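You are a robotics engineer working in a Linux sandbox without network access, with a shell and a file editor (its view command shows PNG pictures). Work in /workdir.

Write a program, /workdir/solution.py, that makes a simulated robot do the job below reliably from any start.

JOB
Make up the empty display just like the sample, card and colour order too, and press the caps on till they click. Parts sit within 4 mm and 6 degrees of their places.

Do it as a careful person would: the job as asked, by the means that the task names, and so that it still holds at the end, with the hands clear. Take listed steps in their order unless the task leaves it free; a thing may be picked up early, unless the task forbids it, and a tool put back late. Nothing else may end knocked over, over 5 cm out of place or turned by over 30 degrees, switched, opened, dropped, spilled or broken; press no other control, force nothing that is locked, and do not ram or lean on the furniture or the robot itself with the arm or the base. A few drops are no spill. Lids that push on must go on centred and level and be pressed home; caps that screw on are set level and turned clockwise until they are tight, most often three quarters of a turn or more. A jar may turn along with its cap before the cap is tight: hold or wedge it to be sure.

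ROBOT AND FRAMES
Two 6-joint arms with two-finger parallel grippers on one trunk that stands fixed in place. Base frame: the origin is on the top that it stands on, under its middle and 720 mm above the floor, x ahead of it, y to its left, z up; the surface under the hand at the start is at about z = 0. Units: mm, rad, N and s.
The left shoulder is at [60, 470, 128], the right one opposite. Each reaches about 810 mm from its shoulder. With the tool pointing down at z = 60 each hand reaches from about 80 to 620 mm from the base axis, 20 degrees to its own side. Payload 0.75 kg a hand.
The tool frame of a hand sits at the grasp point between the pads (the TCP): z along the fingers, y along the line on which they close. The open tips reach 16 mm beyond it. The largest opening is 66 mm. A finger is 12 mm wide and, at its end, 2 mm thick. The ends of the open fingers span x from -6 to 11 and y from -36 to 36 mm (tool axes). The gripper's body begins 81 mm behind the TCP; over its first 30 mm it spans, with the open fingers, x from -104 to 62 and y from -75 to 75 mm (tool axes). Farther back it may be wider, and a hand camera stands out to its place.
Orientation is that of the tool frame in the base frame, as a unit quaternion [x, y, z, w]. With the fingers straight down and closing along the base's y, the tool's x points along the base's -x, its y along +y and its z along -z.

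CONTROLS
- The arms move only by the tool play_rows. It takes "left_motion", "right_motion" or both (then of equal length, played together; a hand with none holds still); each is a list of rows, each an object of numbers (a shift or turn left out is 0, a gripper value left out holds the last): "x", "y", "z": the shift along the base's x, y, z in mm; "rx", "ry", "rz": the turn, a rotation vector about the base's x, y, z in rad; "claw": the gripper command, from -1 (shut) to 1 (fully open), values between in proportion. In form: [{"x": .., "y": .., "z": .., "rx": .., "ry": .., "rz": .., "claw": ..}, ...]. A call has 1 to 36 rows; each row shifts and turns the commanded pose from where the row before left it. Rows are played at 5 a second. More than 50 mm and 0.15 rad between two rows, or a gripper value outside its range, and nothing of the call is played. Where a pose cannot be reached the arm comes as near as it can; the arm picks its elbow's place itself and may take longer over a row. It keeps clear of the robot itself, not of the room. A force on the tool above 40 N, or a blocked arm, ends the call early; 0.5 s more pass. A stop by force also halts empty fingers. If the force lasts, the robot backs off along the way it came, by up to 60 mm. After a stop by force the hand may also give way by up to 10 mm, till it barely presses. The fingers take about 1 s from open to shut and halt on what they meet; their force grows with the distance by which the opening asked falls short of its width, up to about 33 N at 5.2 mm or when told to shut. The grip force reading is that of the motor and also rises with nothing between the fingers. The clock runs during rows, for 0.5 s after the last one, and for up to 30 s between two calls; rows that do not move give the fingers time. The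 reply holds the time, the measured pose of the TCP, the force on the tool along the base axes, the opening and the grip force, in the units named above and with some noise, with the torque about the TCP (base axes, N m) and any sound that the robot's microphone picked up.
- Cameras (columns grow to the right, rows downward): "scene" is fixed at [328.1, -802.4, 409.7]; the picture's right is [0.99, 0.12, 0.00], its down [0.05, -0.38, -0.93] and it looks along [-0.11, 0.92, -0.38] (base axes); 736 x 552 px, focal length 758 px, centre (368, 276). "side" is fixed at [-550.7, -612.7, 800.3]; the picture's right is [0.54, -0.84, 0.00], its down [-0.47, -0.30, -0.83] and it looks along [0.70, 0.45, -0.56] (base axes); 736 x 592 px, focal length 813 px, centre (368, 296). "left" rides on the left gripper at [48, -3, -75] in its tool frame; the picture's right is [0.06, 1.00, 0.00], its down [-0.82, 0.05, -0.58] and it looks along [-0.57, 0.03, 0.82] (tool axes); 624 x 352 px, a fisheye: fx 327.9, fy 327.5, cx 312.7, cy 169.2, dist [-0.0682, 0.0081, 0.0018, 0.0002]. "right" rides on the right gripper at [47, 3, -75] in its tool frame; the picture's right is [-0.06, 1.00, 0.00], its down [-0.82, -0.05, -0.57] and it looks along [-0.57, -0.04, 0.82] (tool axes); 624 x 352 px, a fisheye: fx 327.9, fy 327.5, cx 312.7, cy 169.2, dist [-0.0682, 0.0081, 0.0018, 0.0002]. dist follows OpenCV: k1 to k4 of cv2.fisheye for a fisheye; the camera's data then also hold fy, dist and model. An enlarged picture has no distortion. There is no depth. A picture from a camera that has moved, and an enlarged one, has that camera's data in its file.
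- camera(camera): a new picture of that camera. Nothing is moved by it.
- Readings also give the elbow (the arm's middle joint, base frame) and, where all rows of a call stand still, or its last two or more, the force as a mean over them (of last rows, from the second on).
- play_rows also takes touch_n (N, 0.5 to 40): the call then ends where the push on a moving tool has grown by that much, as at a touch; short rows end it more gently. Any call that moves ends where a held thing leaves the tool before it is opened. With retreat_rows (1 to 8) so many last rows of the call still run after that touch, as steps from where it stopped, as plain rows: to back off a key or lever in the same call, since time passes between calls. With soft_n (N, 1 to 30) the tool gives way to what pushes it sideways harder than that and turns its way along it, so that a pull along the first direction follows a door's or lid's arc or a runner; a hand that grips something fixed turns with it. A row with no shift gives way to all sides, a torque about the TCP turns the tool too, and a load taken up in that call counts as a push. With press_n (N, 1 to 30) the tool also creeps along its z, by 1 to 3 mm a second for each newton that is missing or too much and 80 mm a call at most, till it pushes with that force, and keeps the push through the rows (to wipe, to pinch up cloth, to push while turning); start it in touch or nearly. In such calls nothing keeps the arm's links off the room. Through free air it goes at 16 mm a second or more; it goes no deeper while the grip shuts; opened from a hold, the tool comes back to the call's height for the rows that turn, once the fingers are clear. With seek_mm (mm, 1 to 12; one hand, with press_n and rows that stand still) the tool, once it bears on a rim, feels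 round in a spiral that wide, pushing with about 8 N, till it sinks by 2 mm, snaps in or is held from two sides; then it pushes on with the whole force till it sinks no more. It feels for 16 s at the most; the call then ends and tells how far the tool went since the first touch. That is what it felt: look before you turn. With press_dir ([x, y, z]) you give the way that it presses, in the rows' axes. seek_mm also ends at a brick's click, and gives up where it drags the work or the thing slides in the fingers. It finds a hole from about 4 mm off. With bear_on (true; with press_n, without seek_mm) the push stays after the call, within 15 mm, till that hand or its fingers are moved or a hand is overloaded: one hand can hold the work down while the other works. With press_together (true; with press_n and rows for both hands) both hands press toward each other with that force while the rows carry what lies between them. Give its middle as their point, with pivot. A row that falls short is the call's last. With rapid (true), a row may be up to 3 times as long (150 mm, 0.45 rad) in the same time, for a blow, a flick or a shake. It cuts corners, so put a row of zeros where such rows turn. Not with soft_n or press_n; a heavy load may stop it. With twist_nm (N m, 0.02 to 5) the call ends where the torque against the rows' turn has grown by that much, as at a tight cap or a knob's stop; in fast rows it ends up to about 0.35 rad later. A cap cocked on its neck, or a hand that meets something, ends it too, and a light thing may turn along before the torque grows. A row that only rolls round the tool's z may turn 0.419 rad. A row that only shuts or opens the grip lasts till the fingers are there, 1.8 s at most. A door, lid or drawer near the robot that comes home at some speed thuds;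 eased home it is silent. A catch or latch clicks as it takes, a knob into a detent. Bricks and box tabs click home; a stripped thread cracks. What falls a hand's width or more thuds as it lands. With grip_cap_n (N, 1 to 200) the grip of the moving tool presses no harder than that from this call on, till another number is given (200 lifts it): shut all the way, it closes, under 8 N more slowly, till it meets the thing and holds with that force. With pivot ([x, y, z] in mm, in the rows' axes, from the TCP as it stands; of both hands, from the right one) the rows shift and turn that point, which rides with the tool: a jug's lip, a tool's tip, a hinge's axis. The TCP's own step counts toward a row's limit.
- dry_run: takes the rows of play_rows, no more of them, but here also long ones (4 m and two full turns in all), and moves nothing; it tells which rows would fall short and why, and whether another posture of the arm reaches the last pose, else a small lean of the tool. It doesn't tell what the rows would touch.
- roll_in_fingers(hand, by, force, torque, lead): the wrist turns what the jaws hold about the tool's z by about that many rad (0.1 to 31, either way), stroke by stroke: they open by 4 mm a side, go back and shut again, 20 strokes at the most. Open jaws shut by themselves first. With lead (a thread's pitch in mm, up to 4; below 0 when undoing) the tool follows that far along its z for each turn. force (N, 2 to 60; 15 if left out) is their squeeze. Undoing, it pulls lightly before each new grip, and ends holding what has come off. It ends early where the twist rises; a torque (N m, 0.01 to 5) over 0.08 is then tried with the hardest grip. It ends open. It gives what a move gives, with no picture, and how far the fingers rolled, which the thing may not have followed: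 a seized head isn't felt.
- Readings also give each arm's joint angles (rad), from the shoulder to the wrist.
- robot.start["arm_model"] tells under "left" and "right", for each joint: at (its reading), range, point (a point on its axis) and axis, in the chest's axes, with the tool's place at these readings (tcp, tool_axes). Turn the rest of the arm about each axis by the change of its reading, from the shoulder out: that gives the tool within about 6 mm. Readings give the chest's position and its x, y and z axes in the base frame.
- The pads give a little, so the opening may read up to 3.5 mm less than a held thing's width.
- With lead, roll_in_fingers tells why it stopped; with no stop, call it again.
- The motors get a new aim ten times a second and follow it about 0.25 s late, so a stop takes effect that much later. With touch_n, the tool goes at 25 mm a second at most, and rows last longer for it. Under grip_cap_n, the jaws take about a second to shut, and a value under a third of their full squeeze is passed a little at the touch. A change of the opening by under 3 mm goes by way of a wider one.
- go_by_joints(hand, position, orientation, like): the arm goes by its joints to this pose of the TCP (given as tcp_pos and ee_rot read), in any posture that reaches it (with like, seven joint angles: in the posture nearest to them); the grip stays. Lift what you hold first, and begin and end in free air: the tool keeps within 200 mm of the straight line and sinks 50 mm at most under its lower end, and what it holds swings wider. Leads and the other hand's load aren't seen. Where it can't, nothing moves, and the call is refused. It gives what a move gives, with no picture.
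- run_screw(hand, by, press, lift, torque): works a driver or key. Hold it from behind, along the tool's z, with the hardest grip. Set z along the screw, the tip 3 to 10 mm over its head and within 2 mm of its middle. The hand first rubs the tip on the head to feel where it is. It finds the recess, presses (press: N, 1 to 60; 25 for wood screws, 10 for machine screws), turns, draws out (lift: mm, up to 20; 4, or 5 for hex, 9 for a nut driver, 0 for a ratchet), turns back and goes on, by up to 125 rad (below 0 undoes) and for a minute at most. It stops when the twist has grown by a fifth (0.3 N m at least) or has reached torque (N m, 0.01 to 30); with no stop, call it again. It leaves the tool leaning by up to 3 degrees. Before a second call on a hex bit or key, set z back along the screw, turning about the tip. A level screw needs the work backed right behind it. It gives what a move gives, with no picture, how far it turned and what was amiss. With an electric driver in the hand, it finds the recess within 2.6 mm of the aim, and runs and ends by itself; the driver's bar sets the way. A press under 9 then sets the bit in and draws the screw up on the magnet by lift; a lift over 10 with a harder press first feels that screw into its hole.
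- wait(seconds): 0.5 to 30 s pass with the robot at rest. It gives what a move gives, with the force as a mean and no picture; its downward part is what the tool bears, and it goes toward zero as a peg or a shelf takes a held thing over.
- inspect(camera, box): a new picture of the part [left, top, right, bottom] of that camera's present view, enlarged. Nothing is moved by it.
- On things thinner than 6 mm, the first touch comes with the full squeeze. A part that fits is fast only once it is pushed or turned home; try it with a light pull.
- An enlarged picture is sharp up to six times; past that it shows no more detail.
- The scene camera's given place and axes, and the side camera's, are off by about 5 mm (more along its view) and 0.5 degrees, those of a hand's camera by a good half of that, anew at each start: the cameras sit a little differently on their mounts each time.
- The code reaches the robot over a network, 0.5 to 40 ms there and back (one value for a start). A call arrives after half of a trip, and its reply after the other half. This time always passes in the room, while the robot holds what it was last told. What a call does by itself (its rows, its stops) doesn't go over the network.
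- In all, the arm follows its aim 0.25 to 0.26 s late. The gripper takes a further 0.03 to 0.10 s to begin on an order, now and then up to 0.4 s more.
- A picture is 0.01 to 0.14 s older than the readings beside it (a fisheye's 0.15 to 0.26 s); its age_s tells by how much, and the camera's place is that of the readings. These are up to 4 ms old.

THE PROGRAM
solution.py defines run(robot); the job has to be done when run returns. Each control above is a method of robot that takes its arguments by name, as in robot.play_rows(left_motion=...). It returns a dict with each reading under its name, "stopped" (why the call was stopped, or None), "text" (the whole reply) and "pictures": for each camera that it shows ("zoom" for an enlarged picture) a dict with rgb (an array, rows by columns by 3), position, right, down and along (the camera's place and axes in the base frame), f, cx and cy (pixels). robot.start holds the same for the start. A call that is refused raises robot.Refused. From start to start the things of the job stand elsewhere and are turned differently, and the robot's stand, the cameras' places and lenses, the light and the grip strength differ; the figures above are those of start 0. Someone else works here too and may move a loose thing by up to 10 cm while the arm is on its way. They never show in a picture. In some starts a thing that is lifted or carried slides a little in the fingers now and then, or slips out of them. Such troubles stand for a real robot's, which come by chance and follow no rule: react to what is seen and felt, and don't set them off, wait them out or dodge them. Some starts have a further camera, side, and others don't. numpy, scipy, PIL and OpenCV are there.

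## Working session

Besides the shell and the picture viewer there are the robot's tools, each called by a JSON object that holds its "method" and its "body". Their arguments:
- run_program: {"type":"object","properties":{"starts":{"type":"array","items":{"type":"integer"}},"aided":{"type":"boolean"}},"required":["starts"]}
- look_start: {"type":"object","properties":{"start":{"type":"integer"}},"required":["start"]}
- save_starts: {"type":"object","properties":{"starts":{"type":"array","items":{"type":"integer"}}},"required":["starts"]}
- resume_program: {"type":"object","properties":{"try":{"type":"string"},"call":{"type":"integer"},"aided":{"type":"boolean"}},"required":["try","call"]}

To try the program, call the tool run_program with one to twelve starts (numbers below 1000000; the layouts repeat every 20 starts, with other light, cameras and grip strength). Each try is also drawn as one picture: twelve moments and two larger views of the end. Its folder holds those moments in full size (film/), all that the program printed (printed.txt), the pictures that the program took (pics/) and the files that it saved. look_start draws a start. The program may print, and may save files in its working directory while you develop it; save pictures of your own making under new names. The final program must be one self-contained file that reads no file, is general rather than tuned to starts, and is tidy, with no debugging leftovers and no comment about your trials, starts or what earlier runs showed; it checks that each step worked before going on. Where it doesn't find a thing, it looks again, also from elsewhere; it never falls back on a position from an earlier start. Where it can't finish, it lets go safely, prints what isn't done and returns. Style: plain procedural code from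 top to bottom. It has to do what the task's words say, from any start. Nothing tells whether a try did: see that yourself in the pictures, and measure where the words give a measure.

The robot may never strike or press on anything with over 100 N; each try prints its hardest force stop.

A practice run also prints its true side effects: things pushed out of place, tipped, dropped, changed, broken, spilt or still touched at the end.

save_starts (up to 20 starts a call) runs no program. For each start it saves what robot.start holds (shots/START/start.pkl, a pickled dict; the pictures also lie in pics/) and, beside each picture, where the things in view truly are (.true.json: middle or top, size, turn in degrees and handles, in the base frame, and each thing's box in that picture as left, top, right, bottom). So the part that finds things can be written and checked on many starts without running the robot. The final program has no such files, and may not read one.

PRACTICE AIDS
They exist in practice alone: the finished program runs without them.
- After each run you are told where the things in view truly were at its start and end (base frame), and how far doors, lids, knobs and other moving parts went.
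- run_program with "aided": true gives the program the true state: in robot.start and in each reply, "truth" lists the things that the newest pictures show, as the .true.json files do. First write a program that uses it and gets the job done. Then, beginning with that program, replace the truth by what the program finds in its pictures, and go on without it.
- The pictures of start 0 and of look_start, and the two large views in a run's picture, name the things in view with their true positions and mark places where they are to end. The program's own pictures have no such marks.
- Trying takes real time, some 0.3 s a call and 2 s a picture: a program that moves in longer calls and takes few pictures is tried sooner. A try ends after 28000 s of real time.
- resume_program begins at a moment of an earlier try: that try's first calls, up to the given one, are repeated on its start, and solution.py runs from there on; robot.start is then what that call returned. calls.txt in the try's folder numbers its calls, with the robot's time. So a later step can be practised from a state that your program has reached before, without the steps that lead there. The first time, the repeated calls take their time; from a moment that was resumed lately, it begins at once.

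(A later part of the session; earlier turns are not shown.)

```bash
cd /workdir && sed -n 420,800p solution.py
```

```text
        pale = cv2.erode(small.min(2), np.ones((3, 3))) > .8 * PALE
        view['gradients'][step] = np.pad(both, ((0, 0), (0, 0), (17, 17), (17, 17))), np.pad(pale, 17)
    return view['gradients'][step]


def edge_maps(view, T, E, step):
    """Around each sample, on a grid of 33 x 33 steps, how much the picture looks like its edge."""
    uv, normal, _ = in_picture(view, T, E)
    both, pale = (np.array([image[..., v + 1:v + 34, u + 1:u + 34].T for u, v in (uv / step).astype(int)]) for image in gradients(view, step))
    patches = both.astype(np.float32)
    across = np.einsum('nuvcd,nd->ncuv', patches, normal.astype(np.float32))
    power = np.sum(across ** 2, 1)
    aligned = (power / (np.einsum('nuvcd,nuvcd->nuv', patches, patches) + 1e-3)) ** 2
    right_way = np.einsum('ncuv,nc->nuv', across, E[:, 9:].astype(np.float32)) >= 0
    return (right_way | pale) * aligned ** 2 * power / (power + 40)


def rough_fit(thing, views, T, frame, spread):
    """The pose near T at which the outline meets the most edges, by a random search."""
    maps, motions = [], []
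    for view in views:
        E = edges(view, thing, T, 8)
        E = E[::len(E) * len(views) // 200 + 1]
        if len(E) > 3:
            motion = picture_motion(view, T, E, frame) * spread
            step = 1.5 ** max(0, round(np.log(np.sqrt(np.mean(np.sum(motion ** 2, 2))) / 6) / np.log(1.5)))
            maps.append(edge_maps(view, T, E, step))
            motions.append(motion / step)
    if not maps:
        return T
    maps, motions = np.concatenate(maps), np.concatenate(motions).astype(np.float32)
    random = np.random.default_rng(0)
    guesses = np.zeros((1, 6))
    for width, count in ((1.2, 3000), (.4, 900), (.15, 500), (.06, 300)):
        guesses = np.r_[guesses, guesses[np.arange(count) % len(guesses)] + width * random.normal(size=(count, 6))]
        u, v = ((motions[:, k] @ guesses.T.astype(np.float32) + 16.5).clip(0, 32).astype(np.int32) for k in (0, 1))
        score = maps.take(u * 33 + v + np.arange(len(maps))[:, None] * 33 ** 2).mean(0) - .003 * np.sum(guesses ** 2, 1)
        guesses = guesses[np.argsort(-score)[:30]]
    return frame @ twist(guesses[0] * spread) @ inv(frame) @ T


def fit(thing, views, spread, frame=None, start=None):
    """Fit a thing's pose to its edges; spread tells how far it may be shifted and turned about the frame.

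    Gives the pose, the share of edge samples that were found, their count and the pose's information matrix.
    """
    start = thing['T'] if start is None else start
    frame, spread = start if frame is None else frame, np.array(spread, float)
    T = rough_fit(thing, views, rough_fit(thing, views, start, frame, spread), frame, spread / 4)
    for reach in (5, 3, 2):
        seen = [(view, E, *nearest_edges(view, T, E, reach)) for view in views for E in [edges(view, thing, T, 4)] if len(E)]
        if not seen:
            return dict(T=start, share=0., count=0, information=np.zeros((6, 6)))
        weight = np.concatenate([s[4] for s in seen])
        for scale in reach * np.array([.6, .35, .25, .2]):
            miss = np.concatenate([np.sum((in_picture(view, T, E)[0] - found) * normal, 1) for view, E, found, normal, _ in seen])
            J = np.concatenate([np.einsum('ni,nij->nj', normal, picture_motion(view, T, E, frame)) for view, E, _, normal, _ in seen])
            w = weight / (1 + (miss / scale) ** 2) ** 2 / (3 * scale) ** 2
            information = J.T @ (J * w[:, None])
            pull = J.T @ (w * miss) + untwist(inv(frame) @ T @ inv(start) @ frame) / spread ** 2
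            T = frame @ twist(-np.linalg.solve(information + np.diag(spread ** -2), pull)) @ inv(frame) @ T
    ribbed = thing.get('kind') == 'cap'
    return dict(T=T, share=np.mean((abs(miss) < 1 + .7 * ribbed) & (weight > .1)), count=len(miss), information=information)


# ---------------------------------------------------------------- finding things on the table

CELL = 3.


def colour_terms(rgb):
    """Lightness, warmth and greenness, as logarithms."""
    return np.log(rgb + 12.) @ np.array([[1 / 3, 1, -.5], [1 / 3, 0, 1], [1 / 3, -1, -.5]], np.float32)


def table_colour(view):
    if 'table' not in view:
        x, y = np.meshgrid(np.arange(60, 560, 8.), np.arange(-480, 480, 8.))
        X = np.c_[x.ravel(), y.ravel(), 0 * x.ravel()]
        X = X[in_sight(view, X, margin=6)]
        uv = project(view, apply(inv(view['C']), X)) if len(X) > 50 else np.mgrid[10:600:20, 10:300:20].reshape(2, -1).T
        view['table'] = np.median(colour_terms(sample(view['img'], uv)), 0)
    return view['table']


def colours_at(views, X, skip=None):
    """The colours of points against the table's, as the median of the views that show them; nan where none does."""
    colours = np.full((len(views), len(X), 3), np.inf, np.float32)
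    for row, view in zip(colours, views):
        seen = in_sight(view, X, skip, 4)
        if seen.any():
            uv = project(view, apply(inv(view['C']), X[seen]))
            uv = np.pad(uv, ((0, -len(uv) % 100), (0, 0))).reshape(-1, 100, 2)
            row[seen] = colour_terms(sample(view['img'], uv).reshape(-1, 3)[:seen.sum()]) - table_colour(view)
    count = np.isfinite(colours[:, :, 0]).sum(0)
    colours.sort(0)
    middle = (colours[(count - 1) // 2, np.arange(len(X))] + colours[count // 2, np.arange(len(X))]) / 2
    return np.where(count[:, None] > 0, middle, np.nan)


def top_view(views, z, area, skip=None):
    X = np.moveaxis(np.mgrid[area[0]:area[1]:CELL, area[2]:area[3]:CELL, z:z + 1], 0, -1)[:, :, 0].astype(float)
    return X, colours_at(views, X.reshape(-1, 3), skip).reshape(X.shape)


TABLE = (-10, 730, -540, 480)
# For each thing: the height of its top, its length and width there, and the turns that look different.
FOOTPRINTS = {'block': (34, 200, 85, 2 * np.pi), 'sample': (34, 200, 85, 2 * np.pi), 'cone rack': (28, 90, 90, np.pi / 2),
              'tube rack': (30, 95, 95, np.pi / 2), 'holder': (24, 140, 44, np.pi), 'cap': (14, 24, 24, .1)}
COLOURS = {'brown': (.3, .7, 0), 'pink': (.7, .25, -.5), 'white': (1., 0, 0), 'green': (.3, -.25, .55)}


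def likeness(colours, look):
    """From 0 to 1, how much these colours are what is looked for."""
    light, warm, green = np.moveaxis(np.nan_to_num(colours), -1, 0)
    if look in ('tube rack', 'white'):
        light = light - cv2.medianBlur((light * 80 + 100).clip(0, 255).astype(np.uint8), 61) / 80 + 1.25
        score = np.minimum(light / .45, 2 - np.maximum(abs(warm), abs(green)) / .16)
    elif look == 'pink':
        score = -green / .2 - .4
    elif look == 'green':
        score = green / .2 - .4
    else:
        score = np.minimum(warm / .2 - .5, 2 - abs(green) / .14)
    return score.clip(0, 1).astype(np.float32)


def edge_strength(colours, direction):
    """From 0 to 1, how clearly a top view changes along this direction."""
    gx, gy = (np.nan_to_num(np.gradient(colours, axis=k)) for k in (0, 1))
    along, across = (np.sum((gx * a + gy * b) ** 2, -1) for a, b in (direction, (direction[1], -direction[0])))
    return (along / (along + 4 * across + .002)).astype(np.float32)


def likely_places(kind, look, views, area, skip=None):
    """The poses at which a patch of the right colour and size lies on the table, best first."""
    z, length, width, period = FOOTPRINTS[kind]
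    X, colours = top_view(views, z, area, skip)
    like = likeness(colours, look)
    half = int((np.hypot(length, width) / 2 + 14) / CELL)
    grid = np.moveaxis(np.mgrid[-half:half + 1, -half:half + 1], 0, -1) * CELL
    yaws, scores = np.arange(0, min(period, np.pi), np.pi / 24), []
    for yaw in yaws:
        axes = turn('z', yaw)[:2, :2]
        off = abs(grid @ axes) - [length / 2, width / 2]
        inside, around = off.max(-1) < 0, abs(off.max(-1) - 8.5) < 5.5
        terms = [(like, inside / inside.sum() - around / around.sum())]
        for k in (0, 1) if kind == 'tube rack' else ():
            side = (abs(off[..., k]) < CELL) & (off[..., 1 - k] < 0)
            terms.append((edge_strength(colours, axes[:, k]), side / side.sum()))
        scores.append(sum(cv2.filter2D(image, -1, kernel, borderType=cv2.BORDER_CONSTANT) for image, kernel in terms))
    scores, places = np.array(scores), []
    if 'sample' in things:
        scores[:, apply(inv(things['sample']['T']), X)[..., 1] > 60] = 0
    for _ in range(3):
        k, i, j = np.unravel_index(scores.argmax(), scores.shape)
        if scores[k, i, j] > .2:
            places += [flat(*X[i, j, :2], yaws[k] + flip) for flip in np.arange(0, period, np.pi)]
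        scores[:, np.linalg.norm(X - X[i, j], axis=-1) < width] = 0
    return places


def best_views(views, T, skip=None):
    """The few views that show the surroundings of a place best."""
    around = apply(T, [(x, y, 35) for x in (-40, 0, 40) for y in (-30, 0, 30)])
    return sorted(views, key=lambda view: -in_sight(view, around, skip).mean() / np.linalg.norm(view['C'][:3, 3] - T[:3, 3]))[:5]


def find(name, kind, views, area=TABLE, spread=(6, 6, .5, .003, .003, .06), look=None):
    """Search the views for a thing that stands on the table; gives the best fit or None."""
    card = [box(120, 2, 24, 151, ANY)] if kind == 'holder' else []
    probe, fits = dict(name=name, kind=kind, shapes=shapes_of(kind, look) + card), []
    for T in likely_places(kind, look or kind, views, area, name):
        near = best_views(views, T, name)
        fits.append(fit(probe, near, spread, start=rough_fit(probe, near, T, T, 2 * np.array(spread))))
    best = max(fits, key=lambda f: f['share'] * f['count'] / (f['count'] + 40), default=None)
    return best if best and best['share'] > .4 and best['count'] > 20 else None


def sighting(view, name, found):
    """A thing's pose against a camera, with the weights of that measurement."""
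    M = inv(view['C']) @ found['T']
    across = np.zeros((6, 6))
    across[:3, :3] = across[3:, 3:] = M[:3, :3].T
    across[:3, 3:] = -M[:3, :3].T @ np.cross(np.eye(3), M[:3, 3])
    arm = across @ np.diag(np.repeat([.5, .002], 3) ** 2) @ across.T
    covariance = np.linalg.inv(2 * found['information'] + np.diag(np.repeat([50., .2], 3) ** -2)) + arm
    return dict(view=view, name=name, M=M, weights=np.linalg.cholesky(np.linalg.inv(covariance)).T)


def calibrate(sightings, views):
    """Find the joint offsets of both arms and the places of the things that explain the sightings."""
    names = sorted({s['name'] for s in sightings})
    which = np.array([names.index(s['name']) for s in sightings])
    left = np.array([s['view']['hand'] == 'left' for s in sightings])[:, None, None]
    q, back, weights = (np.array(a) for a in zip(*[(s['view']['q'], inv(s['M']), s['weights']) for s in sightings]))
    spread = np.tile(np.repeat([.04, 1.5, 1., .003], [6, 3, 3, 3]), 2)

    def misses(x):
        C = np.where(left, true_camera('left', q, x[:15]), true_camera('right', q, x[15:30]))
        miss = np.einsum('nij,nj->ni', weights, untwist(back @ inv(C) @ flat(*x[30:].reshape(-1, 3)[which].T)))
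        return np.r_[(miss / (1 + np.sum(miss ** 2, 1, keepdims=True) / 12) ** .33).ravel(), x[:30] / spread]

    places = [np.r_[things[n]['T'][:2, 3], yaw_of(things[n]['T'])] for n in names]
    x = np.concatenate([arms[hand]['errors'] for hand in HANDS] + places)
    x = least_squares(misses, x, x_scale=np.r_[spread, np.tile([10, 10, .05], len(names))], max_nfev=60).x
    arms['left']['errors'], arms['right']['errors'] = x[:15], x[15:30]
    for name, place in zip(names, x[30:].reshape(-1, 3)):
        place_thing(name, flat(*place))
    fitting = np.linalg.norm(misses(x)[:-30].reshape(-1, 6), axis=1) < 3
    for view in views:
        view['C'] = true_camera(view['hand'], view['q'])
        view['trusted'] = any(ok and s['view'] is view for s, ok in zip(sightings, fitting))


def first_calibration(views):
    """Calibrate roughly on the empty block, which each picture is searched for by itself."""
    found = [(view, find('block', 'block', [view], spread=(8, 8, 12, .04, .04, .06))) for view in views]
    found = [(view, f) for view, f in found if f and f['share'] > .6 and f['count'] > 70]
    if len(found) < 2:
        return False
    marks = np.array([apply(f['T'], [[100, 0, 0], [-100, 0, 0]]).ravel() for _, f in found])
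    agree = np.linalg.norm(marks[:, None] - marks, axis=2) < 130
    best = np.argmax(agree @ [f['share'] for _, f in found])
    add_thing('block', 'block', found[best][1]['T'])
    calibrate([sighting(view, 'block', f) for (view, f), ok in zip(found, agree[best]) if ok], views)
    return True


def finer_calibration(views, spread):
    sightings = []
    for view in views:
        for name in FOOTPRINTS:
            if name in things:
                found = fit(things[name], [view], spread)
                if found['share'] > .55 and found['count'] > 40:
                    sightings.append(sighting(view, name, found))
    if sightings:
        calibrate(sightings, views)


# ---------------------------------------------------------------- keeping clear

GRIP_POINT = np.array([2.5, 0, 8])
LEAST_GAP = 1.5
# Balls (x, y, z, radius) that cover a finger, from its inner face outwards, and the gripper's body.
FINGER_BALLS = np.array([(2.5 + side * width, r, z, r) for z, width, r in
                         ((15, 3.5, 1.8), (9, 5, 2.5), (2, 7, 4), (-7, 9, 6), (-19, 12, 8.5), (-34, 17, 11), (-52, 16, 13))
                         for side in (-1, 0, 1)])
BODY_BALLS = np.array([(0, y, -86, 22) for y in (-56, -28, 0, 28, 56)] + [(48, 0, -88, 22), (28, 0, -105, 25), (-45, 0, -112, 27)]
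                      + [(-88, y, -111, 30) for y in (-22, 22)] + [(0, 0, z, 42) for z in (-125, -165, -205)], float)
FIXTURES = [rod((0, 110), 62, None)] + [rod((0, 150), 105, None, shoulder(h)[:2]) for h in HANDS]
TRUNK_BALLS = np.array([(0, 0, 25, 55), (0, 0, 80, 42)] + [(-.33 * z, 0, 100 + z, 28) for z in range(0, 650, 25)])


def distance(shape, X):
    """Signed distance of points from a solid."""
    if shape['form'] == 'box':
        d = abs(X - shape['mid']) - shape['half']
    else:
        (z0, z1), off = shape['z'][[0, -1]], X[..., :2] - shape['at']
        d = np.stack([np.hypot(off[..., 0], off[..., 1]) - max(shape['r']), abs(X[..., 2] - (z0 + z1) / 2) - (z1 - z0) / 2], -1)
    return np.linalg.norm(d.clip(min=0), axis=-1) + d.max(-1).clip(max=0)


def thing_balls(thing):
    """Balls that cover a part, in its own frame."""
    if thing['kind'] == 'card':
        return np.array([(x, 0, z, 3) for x in np.linspace(-58, 58, 7) for z in np.linspace(2, 143, 7)])
    (z0, z1), r = thing['shapes'][0]['z'][[0, -1]], max(thing['shapes'][0]['r'])
    return np.array([(0, 0, z, r) for z in np.linspace(z0 + r * .6, z1 - r * .6, 6)])


def tool_balls(tool, opening, load=None):
    """Centres and radii of the balls that cover a gripper and its load, a (thing, pose in the tool) pair."""
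    finger = FINGER_BALLS + [0, opening / 2, 0, 0]
    balls = [finger, finger * [1, -1, 1, 1], BODY_BALLS + [0, 0, 0, 5]]
    if load:
        cover = thing_balls(load[0])
        balls.append(np.c_[apply(load[1], cover[:, :3]), cover[:, 3]])
    balls = np.vstack(balls)
    return apply(tool, balls[:, :3]), balls[:, 3]


def arm_balls(hand, q, opening, load=None):
    """The same for an arm from its elbow on."""
    elbow, wrist, tool = links(hand, q + arms[hand]['errors'][:6])
    centres, radii = tool_balls(tool, opening, load)
    along = np.linspace(0, 1, 7)[:, None]
    forearm = elbow[..., None, :3, 3] * (1 - along) + wrist[..., None, :3, 3] * along
    return np.concatenate([centres, forearm], -2) + arms[hand]['errors'][6:9], np.r_[radii, np.full(len(along), 50.)]


def present_balls(hand):
    return arm_balls(hand, arms[hand]['q'], arms[hand]['opening'])


def rest_of_robot(hand):
    """The balls that cover the trunk and the other arm."""
    centres, radii = present_balls(other(hand))
    return np.r_[centres, TRUNK_BALLS[:, :3]], np.r_[radii, TRUNK_BALLS[:, 3]]


def load_of(hand):
    name = arms[hand]['load']
    return (things[name], arms[hand]['hold']) if name else None


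def balls_apart(these, those):
    """The least gap between two sets of balls; the first may come in many postures."""
    (X, radii), (Y, others) = these, those
    squares = np.sum(X ** 2, -1)[..., None] - 2 * X @ Y.T + np.sum(Y ** 2, -1)
    return np.min(np.sqrt(abs(squares)) - radii[:, None] - others, (-1, -2))


def clearance(hand, q, opening, load=None, skip=(), other_arm=True, table_weight=1):
    """For each posture the least distance to the table, the wall behind the sample, the robot and the things."""
    X, radii = arm_balls(hand, q, opening, load)
    gap = (X[..., 2] - radii - LEAST_GAP) * table_weight + radii + LEAST_GAP
    for shape in FIXTURES:
        gap = np.minimum(gap, distance(shape, X))
    if 'sample' in things:
        behind = apply(inv(things['sample']['T']), X)[..., 1]
        gap = np.minimum(gap, 80 - behind)
    for name, thing in things.items():
        if name not in skip and name != arms[hand]['load'] and (other_arm or thing['on'] != other(hand)):
            near = np.sum((X - thing['T'][:3, 3]) ** 2, -1) < (SIZES[thing['kind']] + 90) ** 2
            for shape in solids(thing) if near.any() else ():
                gap[near] = np.minimum(gap[near], distance(shape, apply(inv(thing['T']), X[near])))
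    robot = rest_of_robot(hand) if other_arm else (TRUNK_BALLS[:, :3], TRUNK_BALLS[:, 3])
    return np.minimum(np.min(gap - radii, -1), balls_apart((X, radii), robot))


def strain(q):
    """A cost that grows as a posture nears a joint's end, full stretch or a straight wrist."""
    room = np.minimum(np.minimum(q - JOINT_LOW, JOINT_HIGH - q).min(-1), np.minimum(q[..., 2] - .37, q[..., 4] - .25))
    return np.where(room < .05, np.inf, (.45 - room).clip(min=0) ** 2 * 12)


def between(a, b, count):
    return a + np.linspace(0, 1, count)[:, None] * (b - a)


def route(hand, goal):
    """Postures through which the arm gets to the goal in free air, raised and folded no more than needed; or None."""
    opening, load = arms[hand]['opening'], load_of(hand)
    ends = np.array([arms[hand]['q'], goal])
    end_gaps, end_places = clearance(hand, ends, opening, load), links(hand, ends)[2][:, :3, 3]

    def shortfall(a, b):
        q = between(a, b, int(abs(b - a) @ [25, 25, 20, 8, 10, 5]) + 3)
        away = np.linalg.norm(links(hand, q)[2][:, None, :3, 3] - end_places, axis=2)
        wanted = np.min(end_gaps - 2 + .25 * away, 1).clip(max=30)
        return max(0, np.max((wanted - clearance(hand, q, opening, load)) / wanted.clip(min=4)))

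    def ways_out(end):
        raised = joints_for(hand, shift(z=np.arange(60., 0, -10)) @ true_tool(hand, end))
        found = []
        for detour, first in enumerate([end] + [q for q in raised if q[2] > .35 and abs(q - end).max() < .7][:1]):
            so_far = shortfall(end, first)
            for lift, fold in [(0, 0)] + [(lift, fold) for lift in (.08, .17, .3, .45, .6) for fold in (0, .25, .6)]:
                q = np.clip(first + [0, -lift - fold * .7, fold, 0, lift - fold * .3, 0], JOINT_LOW + .04, JOINT_HIGH - .04)
                found.append((max(so_far, shortfall(first, q)), lift + fold * .6 + detour * .15, first, q))
        return found

    best, firsts, lasts = (.5, None), ways_out(ends[0]), ways_out(goal)
    for a, b in sorted(((a, b) for a in firsts for b in lasts), key=lambda pair: 30 * max(pair[0][0], pair[1][0]) + pair[0][1] + pair[1][1]):
        if max(a[0], b[0]) < best[0]:
            best = min(best, (max(a[0], b[0], shortfall(a[3], b[3])), [a[2], a[3], b[3], b[2], goal]), key=lambda option: option[0])
    return best[1]
# ---------------------------------------------------------------- moving

# A joint comes to rest short of its aim: by its sag, and by its friction band against the way it moved.
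FRICTION_BAND = np.array([.0025, .019, .003, .0015, .002, .0015])
LEAST_MOVE = np.array([.0005, .002, .002, .002, .002, .002])
SHOULDER = np.array([0, 1., 0, 0, 0, 0])
# Postures of the right arm; those of the left are their mirror images.
PARK = (-.15, -.5, 1.7, 0, 1.85, -.15)
WALL_VIEW = (.45, -.6, 1.95, 0, .95, 0)
SURVEY = ((1.34, -.07, 1.45, -.72, 1.59, -1.83), (1.36, .42, .72, -.84, 1.82, -1.93), (1.04, .03, 1.13, -.32, 1.57, -2.51),
          (1.16, .25, .93, .22, 1.53, 2.69), (.16, -.07, 1.36, .8, 1.98, 1.54), (.04, -.44, 1.84, .79, 1.33, 2.02),
```

```bash
cd /workdir && sed -n 800,1230p solution.py
```

```text
          (1.16, .25, .93, .22, 1.53, 2.69), (.16, -.07, 1.36, .8, 1.98, 1.54), (.04, -.44, 1.84, .79, 1.33, 2.02),
          (.06, -.81, 1.93, .71, 1.53, 2.24))
SURVEY_OFFSETS = ((0, 0, 0, 0, 0, 0), (-.12, -.1, 0, 0, .15, 0), (0, -.18, .1, .15, .1, -.15))


def read_tool(reply, hand):
    return pose(Rotation.from_quat(reply[hand + '_ee_rot']).as_matrix(), reply[hand + '_tcp_pos'])


def note(reply):
    """Take in the readings and the sounds of a reply."""
    heard = ' '.join(line for line in reply['text'].splitlines() if line.startswith('heard'))
    for hand, arm in arms.items():
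        read = mirrored(hand, np.delete(reply[hand + '_joint angles'], 2))
        arm.update(q=fused(hand, read, read_tool(reply, hand)), opening=reply[hand + '_opening'])
        if arm['load']:
            part = things[arm['load']]
            part['T'] = true_tool(hand) @ arm['hold']
            part['clicked'] |= part['kind'] == 'cap' and ('snap' in heard or 'click' in heard)
    return reply


def grip_holds(hand, part):
    width = GRIPS[part['kind']]['width']
    return max(.4, width - 5) < arms[hand]['opening'] < width + 2


def play(hand, aims, opening=None, **options):
    """Play rows that lead the commanded posture through these aims."""
    arm = arms[hand]
    for first in range(0, len(aims), 36):
        T = links(hand, np.array([arm['aim'], *aims[first:first + 36]]))[2]
        steps = np.c_[np.diff(T[:, :3, 3], axis=0), untwist(T[1:] @ inv(T[:-1]))[:, 3:]]
        rows = [dict(zip(('x', 'y', 'z', 'rx', 'ry', 'rz'), step.tolist())) for step in steps]
        if opening is not None:
            rows[0]['claw'] = float(np.clip(opening / 33 - 1, -1, 1))
        reply = note(job['robot'].play_rows(**{hand + '_motion': rows}, **options))
        arm['aim'] = np.array(aims[first:first + 36][-1])
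        if reply['stopped'] or 'out of reach' in reply['text']:
            arm['aim known'] = False
        if reply['stopped']:
            arm['aim'] = arm['q'] + arm['sag']
        if arm['load'] and not grip_holds(hand, things[arm['load']]):
            part = things.pop(arm['load'])
            arm['load'] = part['on'] = None
            raise Trouble(f"the {part['name']} has slipped out of the fingers")
        if reply['stopped']:
            raise Trouble(f"the {hand} arm was stopped: {reply['stopped']}")


def in_rows(hand, postures, step):
    """Aims along straight joint moves through the postures, at most step mm apart and eased at both ends."""
    q = np.vstack([between(a, b, 60) for a, b in zip([arms[hand]['aim'], *postures], postures)])
    T = links(hand, q)[2]
    change = untwist(inv(T[:-1]) @ T[1:])
    way = np.r_[0, np.cumsum(np.maximum(np.linalg.norm(change[:, :3], axis=1), np.linalg.norm(change[:, 3:], axis=1) * 300) + 1e-9)]
    pace = np.ones(int(way[-1] / step) + 2)
    pace[[0, -1]] = .5
    return np.array([np.interp(np.cumsum(pace) / pace.sum() * way[-1], way, joint) for joint in q.T]).T


def learn_friction(hand, before, gain):
    """Correct sag and band by how far the joints came to rest from where they were expected."""
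    arm = arms[hand]
    middle = arm['aim'] - arm['sag']
    expected = np.clip(before, middle - arm['band'], middle + arm['band'])
    surprise, way = gain * (expected - arm['q']), np.sign(expected[1] - before[1])
    arm['sag'] = arm['sag'] + surprise
    if way == -arm['way'] and gain < 1:
        wider = np.clip(arm['band'][1] + way * surprise[1] / 2, .01, .03) - arm['band'][1]
        arm['band'][1] += wider
        arm['sag'][1] -= way * wider
    arm['way'] = way or arm['way']


def travel(hand, goal, opening=None, first=False):
    """Take the arm to a posture through free air; if it comes first, the other arm makes way."""
    arm = arms[hand]
    straight = arm_balls(hand, between(arm['q'], goal, 15), 66, load_of(hand))
    if first and not arms[other(hand)]['load'] and balls_apart(straight, present_balls(other(hand))).min() < 60:
        park(other(hand))
    postures = route(hand, goal)
    if postures is None:
        raise Trouble(f'there is no free way for the {hand} arm')
    aims = in_rows(hand, [q + arm['sag'] for q in postures], 28 if arm['load'] else 42)
    play(hand, [*aims, aims[-1]], opening)
    if not arm['aim known']:
        T = links(hand, arm['aim'])[2]
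        with suppress(job['robot'].Refused):
            note(job['robot'].go_by_joints(hand=hand, position=T[:3, 3].tolist(), orientation=Rotation.from_matrix(T[:3, :3]).as_quat().tolist(),
                                           like=np.insert(mirrored(hand, arm['aim']), 2, 0).tolist()))
            arm['aim known'] = True
        return learn_friction(hand, arm['q'], 1)
    last = aims[-1] - aims[max(0, len(aims) - 4)]
    learn_friction(hand, arm['q'] - np.sign(last) * (abs(last) > 2.5 * FRICTION_BAND), 1)


def nudge(hand, T, learn=True):
    """One short, straight move of the tool to T, with each joint aimed past its friction."""
    arm = arms[hand]
    before, goal = arm['q'], joints_for(hand, T)
    if abs(goal - before).max() > .6:
        raise Trouble(f'the {hand} wrist cannot follow this move')
    lead = arm['sag'] + np.sign(goal - before) * (abs(goal - before) > LEAST_MOVE) * arm['band']
    count = int(max(np.linalg.norm(T[:3, 3] - true_tool(hand)[:3, 3]) / 7, abs(goal - before).sum() / .12)) + 1
    aims = between(before, goal, count + 1)[1:] + lead
    lead_in = in_rows(hand, aims[:1], 30)
    play(hand, [*lead_in, *aims[1:], aims[-1]])
    if learn:
        learn_friction(hand, before, .55)


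def glide(hand, T, step=22., learn=True):
    """Move the tool to T along a straight line, correcting after each step."""
    start = true_tool(hand)
    whole = untwist(inv(start) @ T)
    count = int(max(np.linalg.norm(whole[:3]), np.linalg.norm(whole[3:]) * 150) / step) + 1
    for k in range(1, count + 1):
        nudge(hand, start @ twist(whole * k / count), learn)


def settle(hand, T, point=GRIP_POINT, sideways=1., upright=1.5, slant=np.zeros(2)):
    """Move to T and correct until this point of the tool is that near to an upright or slanting line through its place."""
    for _ in range(5):
        miss, angle = apply(true_tool(hand), point) - apply(T, point), np.linalg.norm(untwist(inv(T) @ true_tool(hand))[3:])
        if np.hypot(*miss[:2] - slant * miss[2]) < sideways and abs(miss[2]) < upright and angle < .012:
            break
        glide(hand, T)


def rise(hand, height, step=22., learn=True):
    """Go straight up, as far as the arm reaches."""
    tools = shift(z=np.linspace(height, 0, 10)) @ true_tool(hand)
    able = np.flatnonzero(joints_for(hand, tools)[:, 2] > .33)
    if len(able):
        glide(hand, tools[able[0]], step, learn)


def set_opening(hand, opening, rows=3, **options):
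    play(hand, [arms[hand]['aim']] * rows, opening, **options)


def parked(hand):
    return abs(arms[hand]['q'] - mirrored(hand, PARK)).max() < .1


def park(hand):
    if not parked(hand):
        travel(hand, mirrored(hand, PARK))


# ---------------------------------------------------------------- looking

# The line of sight that passes between the fingertips, as a frame in the tool.
SIGHT = shift(47.6, 0, -75.2) @ turn('y', -.52)


def look(hand, box=WIDE):
    return make_view(hand, job['robot'].inspect(camera=hand, box=[int(v) for v in box])['pictures']['zoom'])


def look_at(hand, point, width):
    """An enlarged picture that shows so much of the surroundings of a point."""
    Y, size = apply(inv(true_camera(hand)), point), np.array([624, 352])
    half = np.clip(165 * width / np.linalg.norm(Y), 45, 175)
    middle = np.clip(size / 2 + 320 * np.arccos(unit(Y)[2]) * unit(Y[:2]), half, size - half)
    return look(hand, [*middle - half, *middle + half])


def watch(hand, X, skip=None, along=None):
    """Put this hand's camera where it sees the points X well, if it can along a level direction.

    It avoids the places from which it looked in vain.
    """
    arm, point = arms[hand], np.mean(X, 0)
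    azimuth, elevation, away, roll = (a.ravel() for a in np.meshgrid(
        np.radians(np.arange(0, 360, 15.)), np.radians((25, 38, 50)), (300., 380., 470.), np.radians(np.arange(0, 360, 45.))))
    tools = pose(p=point) @ turn('z', azimuth) @ turn('y', 1.5 * np.pi - elevation) @ shift(z=-away) @ turn('z', roll) @ inv(SIGHT)
    q = np.vstack([arm['q'], joints_for(hand, tools)])
    sights = true_tool(hand, q) @ SIGHT
    to_point = point - sights[:, :3, 3]
    cost = strain(q) + np.linalg.norm(to_point, axis=1) / 400 + .1 * abs(q - arm['q']).sum(1) + .25 * np.minimum(np.arange(len(q)), 1)
    cost[np.sum(unit(to_point) * sights[:, :3, 2], 1) < .985] = np.inf
    if along is not None:
        cost += (1 + (skip == 'card')) * np.sqrt(1 - (unit(to_point[:, :2]) @ unit(along[:2])) ** 2)
    for eye in job['poor views']:
        cost += .6 * (np.linalg.norm(sights[:, :3, 3] - eye, axis=1) < 120)
    order = np.argsort(cost)[:min(300, np.isfinite(cost).sum())]
    if len(order):
        order = order[(clearance(hand, q[order], 66) > 35)
                      & (balls_apart(arm_balls(hand, q[order], 66), present_balls(other(hand))) > 70)][:60]
    for k in order:
        view = dict(hand=hand, C=true_camera(hand, q[k]), img=np.empty((352, 624, 0)), f=330., centre=np.array([312., 170.]),
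                    opening=66., robot=rest_of_robot(hand))
        cost[k] += 3 * np.mean(~(in_sight(view, X, skip, 3, through_tubes=False) & past_robot(view, X)))
    for k in order[np.argsort(cost[order])][:5]:
        if k and route(hand, q[k]):
            return travel(hand, q[k], 66)
        if not k:
            return set_opening(hand, 66) if arm['opening'] < 60 else None


# ---------------------------------------------------------------- the survey

# The hand camera's place and axes in the left tool; the right one is its mirror image.
CAMERA_PLACE = np.array([47.6, -2.8, -75.2])
CAMERA_AXES = np.array([[.0597, .9982, 0], [-.8175, .0489, -.5738], [-.5738, .0345, .8183]])
# Edges of a finger that its camera sees, from the inner face outwards, each with the direction into the finger.
FINGER_EDGES = (((8.75, 3.07, 13.9), (13.96, 13.87, -11.55), (-1, 0, 0)), ((4.96, -.02, 16.76), (0, -.08, 16.68), (0, 1, 0)),
                ((-2.23, .06, 15.05), (-13.12, 3.05, -15.4), (0, 1, 0)))


def start_arms(start):
    for hand in HANDS:
        T, mirror = read_tool(start, hand), np.array([1, SIDE[hand], 1])
        axes = (CAMERA_AXES * mirror * [[SIDE[hand]], [1], [1]]).T
        arms[hand] = {'stated mount': inv(T) @ camera_pose(start['pictures'][hand]),
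                      'mount': pose(Rotation.from_matrix(axes).as_matrix(), CAMERA_PLACE * mirror),
                      'errors': np.zeros(15), 'aim': joints(hand, T), 'aim known': False, 'sag': np.zeros(6),
                      'band': FRICTION_BAND.copy(), 'way': 1, 'load': None, 'hold': None}
    note(start)


def measure_mount(hand, view):
    """Find where the camera sits against the fingers, which the view shows against the wall."""
    shapes = []
    for side in (-1, 1):
        mirror, gap = np.array([1, side, 1]), np.array([0, view['opening'] / 2, 0])
        shapes += [dict(form='line', ends=(np.array(edge[:2]) + gap) * mirror, inward=edge[2] * mirror, tint=DARK) for edge in FINGER_EDGES]
    mount = arms[hand]['mount']
    found = max((fit(dict(name='fingers', shapes=shapes), [dict(view, opening=200.)], (2.5, 2.5, 3, .001, .001, .006), view['C'],
                     view['C'] @ shift(z=z) @ inv(mount)) for z in (0, -4, 4, -8, 8)), key=lambda found: found['share'])
    if found['share'] > .6:
        arms[hand]['mount'] = inv(found['T']) @ view['C']


def survey_views():
    """Pictures of the whole table from both hands; each survey takes them from somewhat other places."""
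    views, offset = [], SURVEY_OFFSETS[job['surveys'] % len(SURVEY_OFFSETS)]
    for hand in sorted(HANDS, key=lambda h: -SIDE[h] * true_tool(h)[1, 3]):
        park(hand)
    for hand in HANDS:
        if not job['surveys']:
            travel(hand, mirrored(hand, WALL_VIEW), 66)
            measure_mount(hand, look(hand, (140, 60, 484, 290)))
        postures, load = mirrored(hand, np.add(SURVEY, offset)), load_of(hand)
        for posture in postures[clearance(hand, postures, 66, load) > (40 if load else 15)]:
            travel(hand, posture, None if load else 66)
            views.append(look(hand))
        park(hand)
    job['surveys'] += 1
    return views


def colour_order(colours):
    """The colour names, each used once, that suit these four measured colours best."""
    costs = np.linalg.norm((np.nan_to_num(colours)[:, None] - list(COLOURS.values())) * [.4, 1, 1.5], axis=2)
    return [list(COLOURS)[k] for k in linear_sum_assignment(costs)[1]]


def print_faces_front(views, T, name):
    """Whether the green heading of the card at T is on its -y face."""
    greenness = []
    for side in (-1, 1):
        facing = [view for view in views if side * unit(apply(inv(T), view['C'][:3, 3]) - [0, 0, 125])[1] > .25]
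        X = apply(T, [(x, 2 * side, z) for x in np.linspace(-45, 45, 10) for z in (108, 118, 128, 138)])
        green = colours_at(facing, X, name)[:, 2] if facing else np.array([np.nan])
        greenness.append(np.nanmedian(green) if np.isfinite(green).any() else .1)
    return greenness[0] > greenness[1]


def find_furniture(views):
    """Calibrate the arms and find the block, the sample, the racks and the card's holder; gives the names of those not found."""
    names = ('block', 'sample', 'cone rack', 'holder', 'tube rack')
    if 'block' in things or first_calibration(views):
        for least, spread in ((.55, (12, 12, 8, .03, .03, .04)), (.5, (4, 4, 3, .012, .012, .015)), (.45, (2, 2, 2, .008, .008, .01))):
            for name in names:
                found = name not in things and find(name, name, [view for view in views if view.get('trusted')] or views)
                if found and found['share'] > least:
                    add_thing(name, name, found['T'])
            if 'holder' in things and 'card' not in things:
                add_thing('card', 'card', things['holder']['T'] @ shift(z=6), on='holder')
            finer_calibration(views, spread)
    return [name for name in names if name not in things]


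def survey():
    """Find everything and read the sample."""
    views = []
    for _ in SURVEY_OFFSETS:
        views += survey_views()
        missing = find_furniture(views)
        if not missing:
            break
    else:
        raise Trouble(f'the {missing[0]} was not found')
    card = things['card']
    card['T'] = fit(card, best_views(views, card['T'], 'card'), (1, 1, .5, .02, .005, .02))['T']
    if not print_faces_front(views, card['T'], 'card'):
        card['T'] = card['T'] @ turn('z', np.pi)
    sample_T = things['sample']['T']
    job['card turn'] = 0 if print_faces_front(views, sample_T @ shift(y=SLOT_Y, z=8), 'sample') else np.pi
    job['order'] = colour_order(colours_at(views, apply(sample_T, [(*at, 103) for at in HOLES]), 'sample'))
    for k, at in enumerate(RACK_PLACES):
        add_thing(f'tube {k + 1}', 'tube', things['tube rack']['T'] @ shift(*at, 5), on='tube rack')
    X = apply(things['cone rack']['T'], [(*at, z) for at in RACK_PLACES for z in np.linspace(60, 85, 6)])
    cones = np.nanmedian(colours_at(best_views(views, things['cone rack']['T']), X).reshape(4, 6, 3), 1)
    for colour, at in zip(colour_order(cones), RACK_PLACES):
        add_thing(colour + ' cone', 'cone', things['cone rack']['T'] @ shift(*at, 6), 'cone rack', colour)
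    for colour in COLOURS:
        found = find(colour + ' cap', 'cap', views, look=colour)
        if found:
            add_thing(colour + ' cap', 'cap', found['T'], colour=colour)


# ---------------------------------------------------------------- choosing grips

# For each kind of part: the height at which it is gripped, its width there, the squeeze, the leans of the tool in degrees,
# how far over the grip the fingers are clear of it, how far above its seat it starts to go in, how much deeper the fit
# gets tight, and how far above its seat it is let go.
GRIPS = {'tube': dict(height=81, width=21.6, force=25, leans=range(-20, 61, 10), hover=45, entry=26, lead=2.5, release=2),
         'cone': dict(height=79, width=11.6, force=6, leans=range(-20, 61, 10), hover=45, entry=90, lead=0, release=28),
         'cap': dict(height=12.5, width=26, force=30, leans=range(-50, 41, 10), hover=45, entry=13, lead=2, release=0),
         'card': dict(height=114, width=2, force=40, leans=range(-70, 71, 10), hover=60, entry=26, lead=0, release=2)}
LIFT = 43.
SPINS = turn('z', np.radians(np.arange(0, 360, 8.)))


def seat_of(part):
    base, place = part['seat']
    return things[base]['T'] @ place


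def spins_of(part):
    return SPINS[:1] if part['kind'] == 'card' else SPINS


def holds_of(part):
    """The ways to hold a part: for each a cost and the part's pose in the tool."""
    grip, card = GRIPS[part['kind']], part['kind'] == 'card'
    lean, x, flip = (a.ravel() for a in np.meshgrid(np.radians(grip['leans']), (-46., -23, 0, 23, 46) if card else 0., (0, np.pi) if card else 0.))
    holds = shift(*GRIP_POINT) @ turn('y', -np.pi - lean) @ shift(-x, 0, -grip['height']) @ turn('z', flip)
    clear_of_palm = apply(holds, thing_balls(part)[:, :3])[..., 2].min(1) > -50
    return ((lean - .1) ** 2 + (x / 60) ** 2)[clear_of_palm], holds[clear_of_palm]


def pose_costs(hand, tools, rises, opening, skip):
    """How awkward it is to pass straight up or down through these heights over each tool pose."""
    rises = np.array(rises, float)
    q = joints_for(hand, shift(z=rises)[:, None] @ tools.reshape(-1, 4, 4))
    cost = strain(q).max(0) + .25 * np.sin(q[0, :, 3]) ** 2
    cost[abs(q[-1] - q[0]).max(-1) > 1.2] = np.inf
    able = np.isfinite(cost)
    if able.any():
        gap = clearance(hand, q[:, able], opening, skip=skip, other_arm=False, table_weight=4)
        wanted = np.minimum(8 + .3 * (rises - rises[0]), 20)[:, None]
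        cost[able] += np.where(gap.min(0) < LEAST_GAP, np.inf, np.max((1 - gap / wanted).clip(min=0) ** 2, 0) * 4)
    return cost.reshape(tools.shape[:-2])


def pick_costs(hand, part, holds, T):
    """For each hold the cost of the best way to pick the part up from T, and the tool's pose against the part then."""
    grip, grasps = GRIPS[part['kind']], spins_of(part)[:, None] @ inv(holds)
    cost = pose_costs(hand, T @ grasps, (0, 22, grip['hover']), grip['width'] + 17, (part['name'],))
    return cost.min(0), grasps[cost.argmin(0), np.arange(len(holds))]


def seat_costs(hand, part, holds, spins):
    """For each turn of the part about its axis and each hold, the cost of bringing it to its seat."""
    grip = GRIPS[part['kind']]
    return pose_costs(hand, seat_of(part) @ spins[:, None] @ inv(holds), (grip['release'], grip['entry'], grip['entry'] + 35),
                      grip['width'] + 10, (part['name'],) + part['seat'][:1] * (part['kind'] != 'tube'))


def put_costs(hand, part, holds):
    """For each hold the cost of the best way to bring the part to its seat, and the part's turn about its axis then."""
    cost = seat_costs(hand, part, holds, spins_of(part))
    return cost.min(0), spins_of(part)[cost.argmin(0)]


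def plan_direct(part, T):
    """The cheapest (cost, hand, grasp) with which one hand takes a part from T to its seat."""
    costs, holds = holds_of(part)
    options = []
    for hand in HANDS:
        cost, grasps = pick_costs(hand, part, holds, T)
        able = np.isfinite(cost)
        if able.any():
            cost[able] += costs[able] + put_costs(hand, part, holds[able])[0]
        options.append((cost.min(), hand, grasps[cost.argmin()]))
    return min(options, key=lambda option: option[0])


def plan_hand_over(giver, card, hold):
    """The cheapest (cost, pose of the card, grasp) with which the other hand takes over the card to put it in its slot."""
    (costs, holds), hover = holds_of(card), GRIPS['card']['hover']
    apart = np.min([balls_apart(tool_balls(shift(z=z) @ inv(holds), 19), tool_balls(inv(hold), 12)) for z in np.linspace(-hover, hover, 5)], 0)
    costs = costs + put_costs(other(giver), card, holds)[0] + np.where(apart < 12, np.inf, 10 / apart.clip(min=1))
    places = flat(*(a.ravel() for a in np.meshgrid((200., 280, 360), (-100., 0, 100), np.radians(np.arange(0, 360, 30.)))), 135.)
    places = places[apply(inv(things['sample']['T']), places[:, :3, 3])[:, 1] < -130]
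    giving, best = pose_costs(giver, places @ inv(hold), (0, hover), 12, ('card',)), np.argsort(costs)[:8]
    cost = giving[:, None] + costs[best] + pose_costs(other(giver), places[:, None] @ inv(holds[best]), (0, hover), 19, ('card',))
    place, k = np.unravel_index(cost.argmin(), cost.shape)
    return cost[place, k], places[place], inv(holds[best[k]])


def free_spots(part):
    """Places on the table with room round them, those between the arms first."""
    X = np.mgrid[140:480:20, -300:301:20, 15:16].reshape(3, -1).T.astype(float)
    room = np.min([distance(shape, apply(inv(thing['T']), X)) for thing in things.values() if thing is not part
                   for shape in solids(thing)] + [distance(shape, X) for shape in FIXTURES], 0)
    order = np.argsort(np.hypot(X[:, 0] - 260, 1.5 * X[:, 1]) - 4 * room.clip(max=70))
    return shift(*X[order[room[order] > 30], :2].T)


def plan_set_down(hand, part, hold, anew=True):
    """The cheapest (cost, pose of the part) at which to stand a held part on the table, perhaps to be picked up anew."""
    options = [(np.inf, None)]
    for spot in free_spots(part)[:24:4] if anew else free_spots(part)[::10]:
        cost, grasps = pick_costs(hand, part, hold[None], shift(z=4) @ spot)
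        if np.isfinite(cost[0]):
            options.append((cost[0] + (plan_direct(part, spot)[0] if anew else 0), spot @ grasps[0] @ hold))
    return min(options, key=lambda option: option[0])


def plan_pick(part):
    """The hand and the grasp with which to pick a part up; where one hand cannot do it all, it will pass the part on."""
    options = [plan_direct(part, part['T'])]
    if options[0][0] > 4 and part['kind'] != 'cone':
        costs, holds = holds_of(part)
        for hand in HANDS:
```

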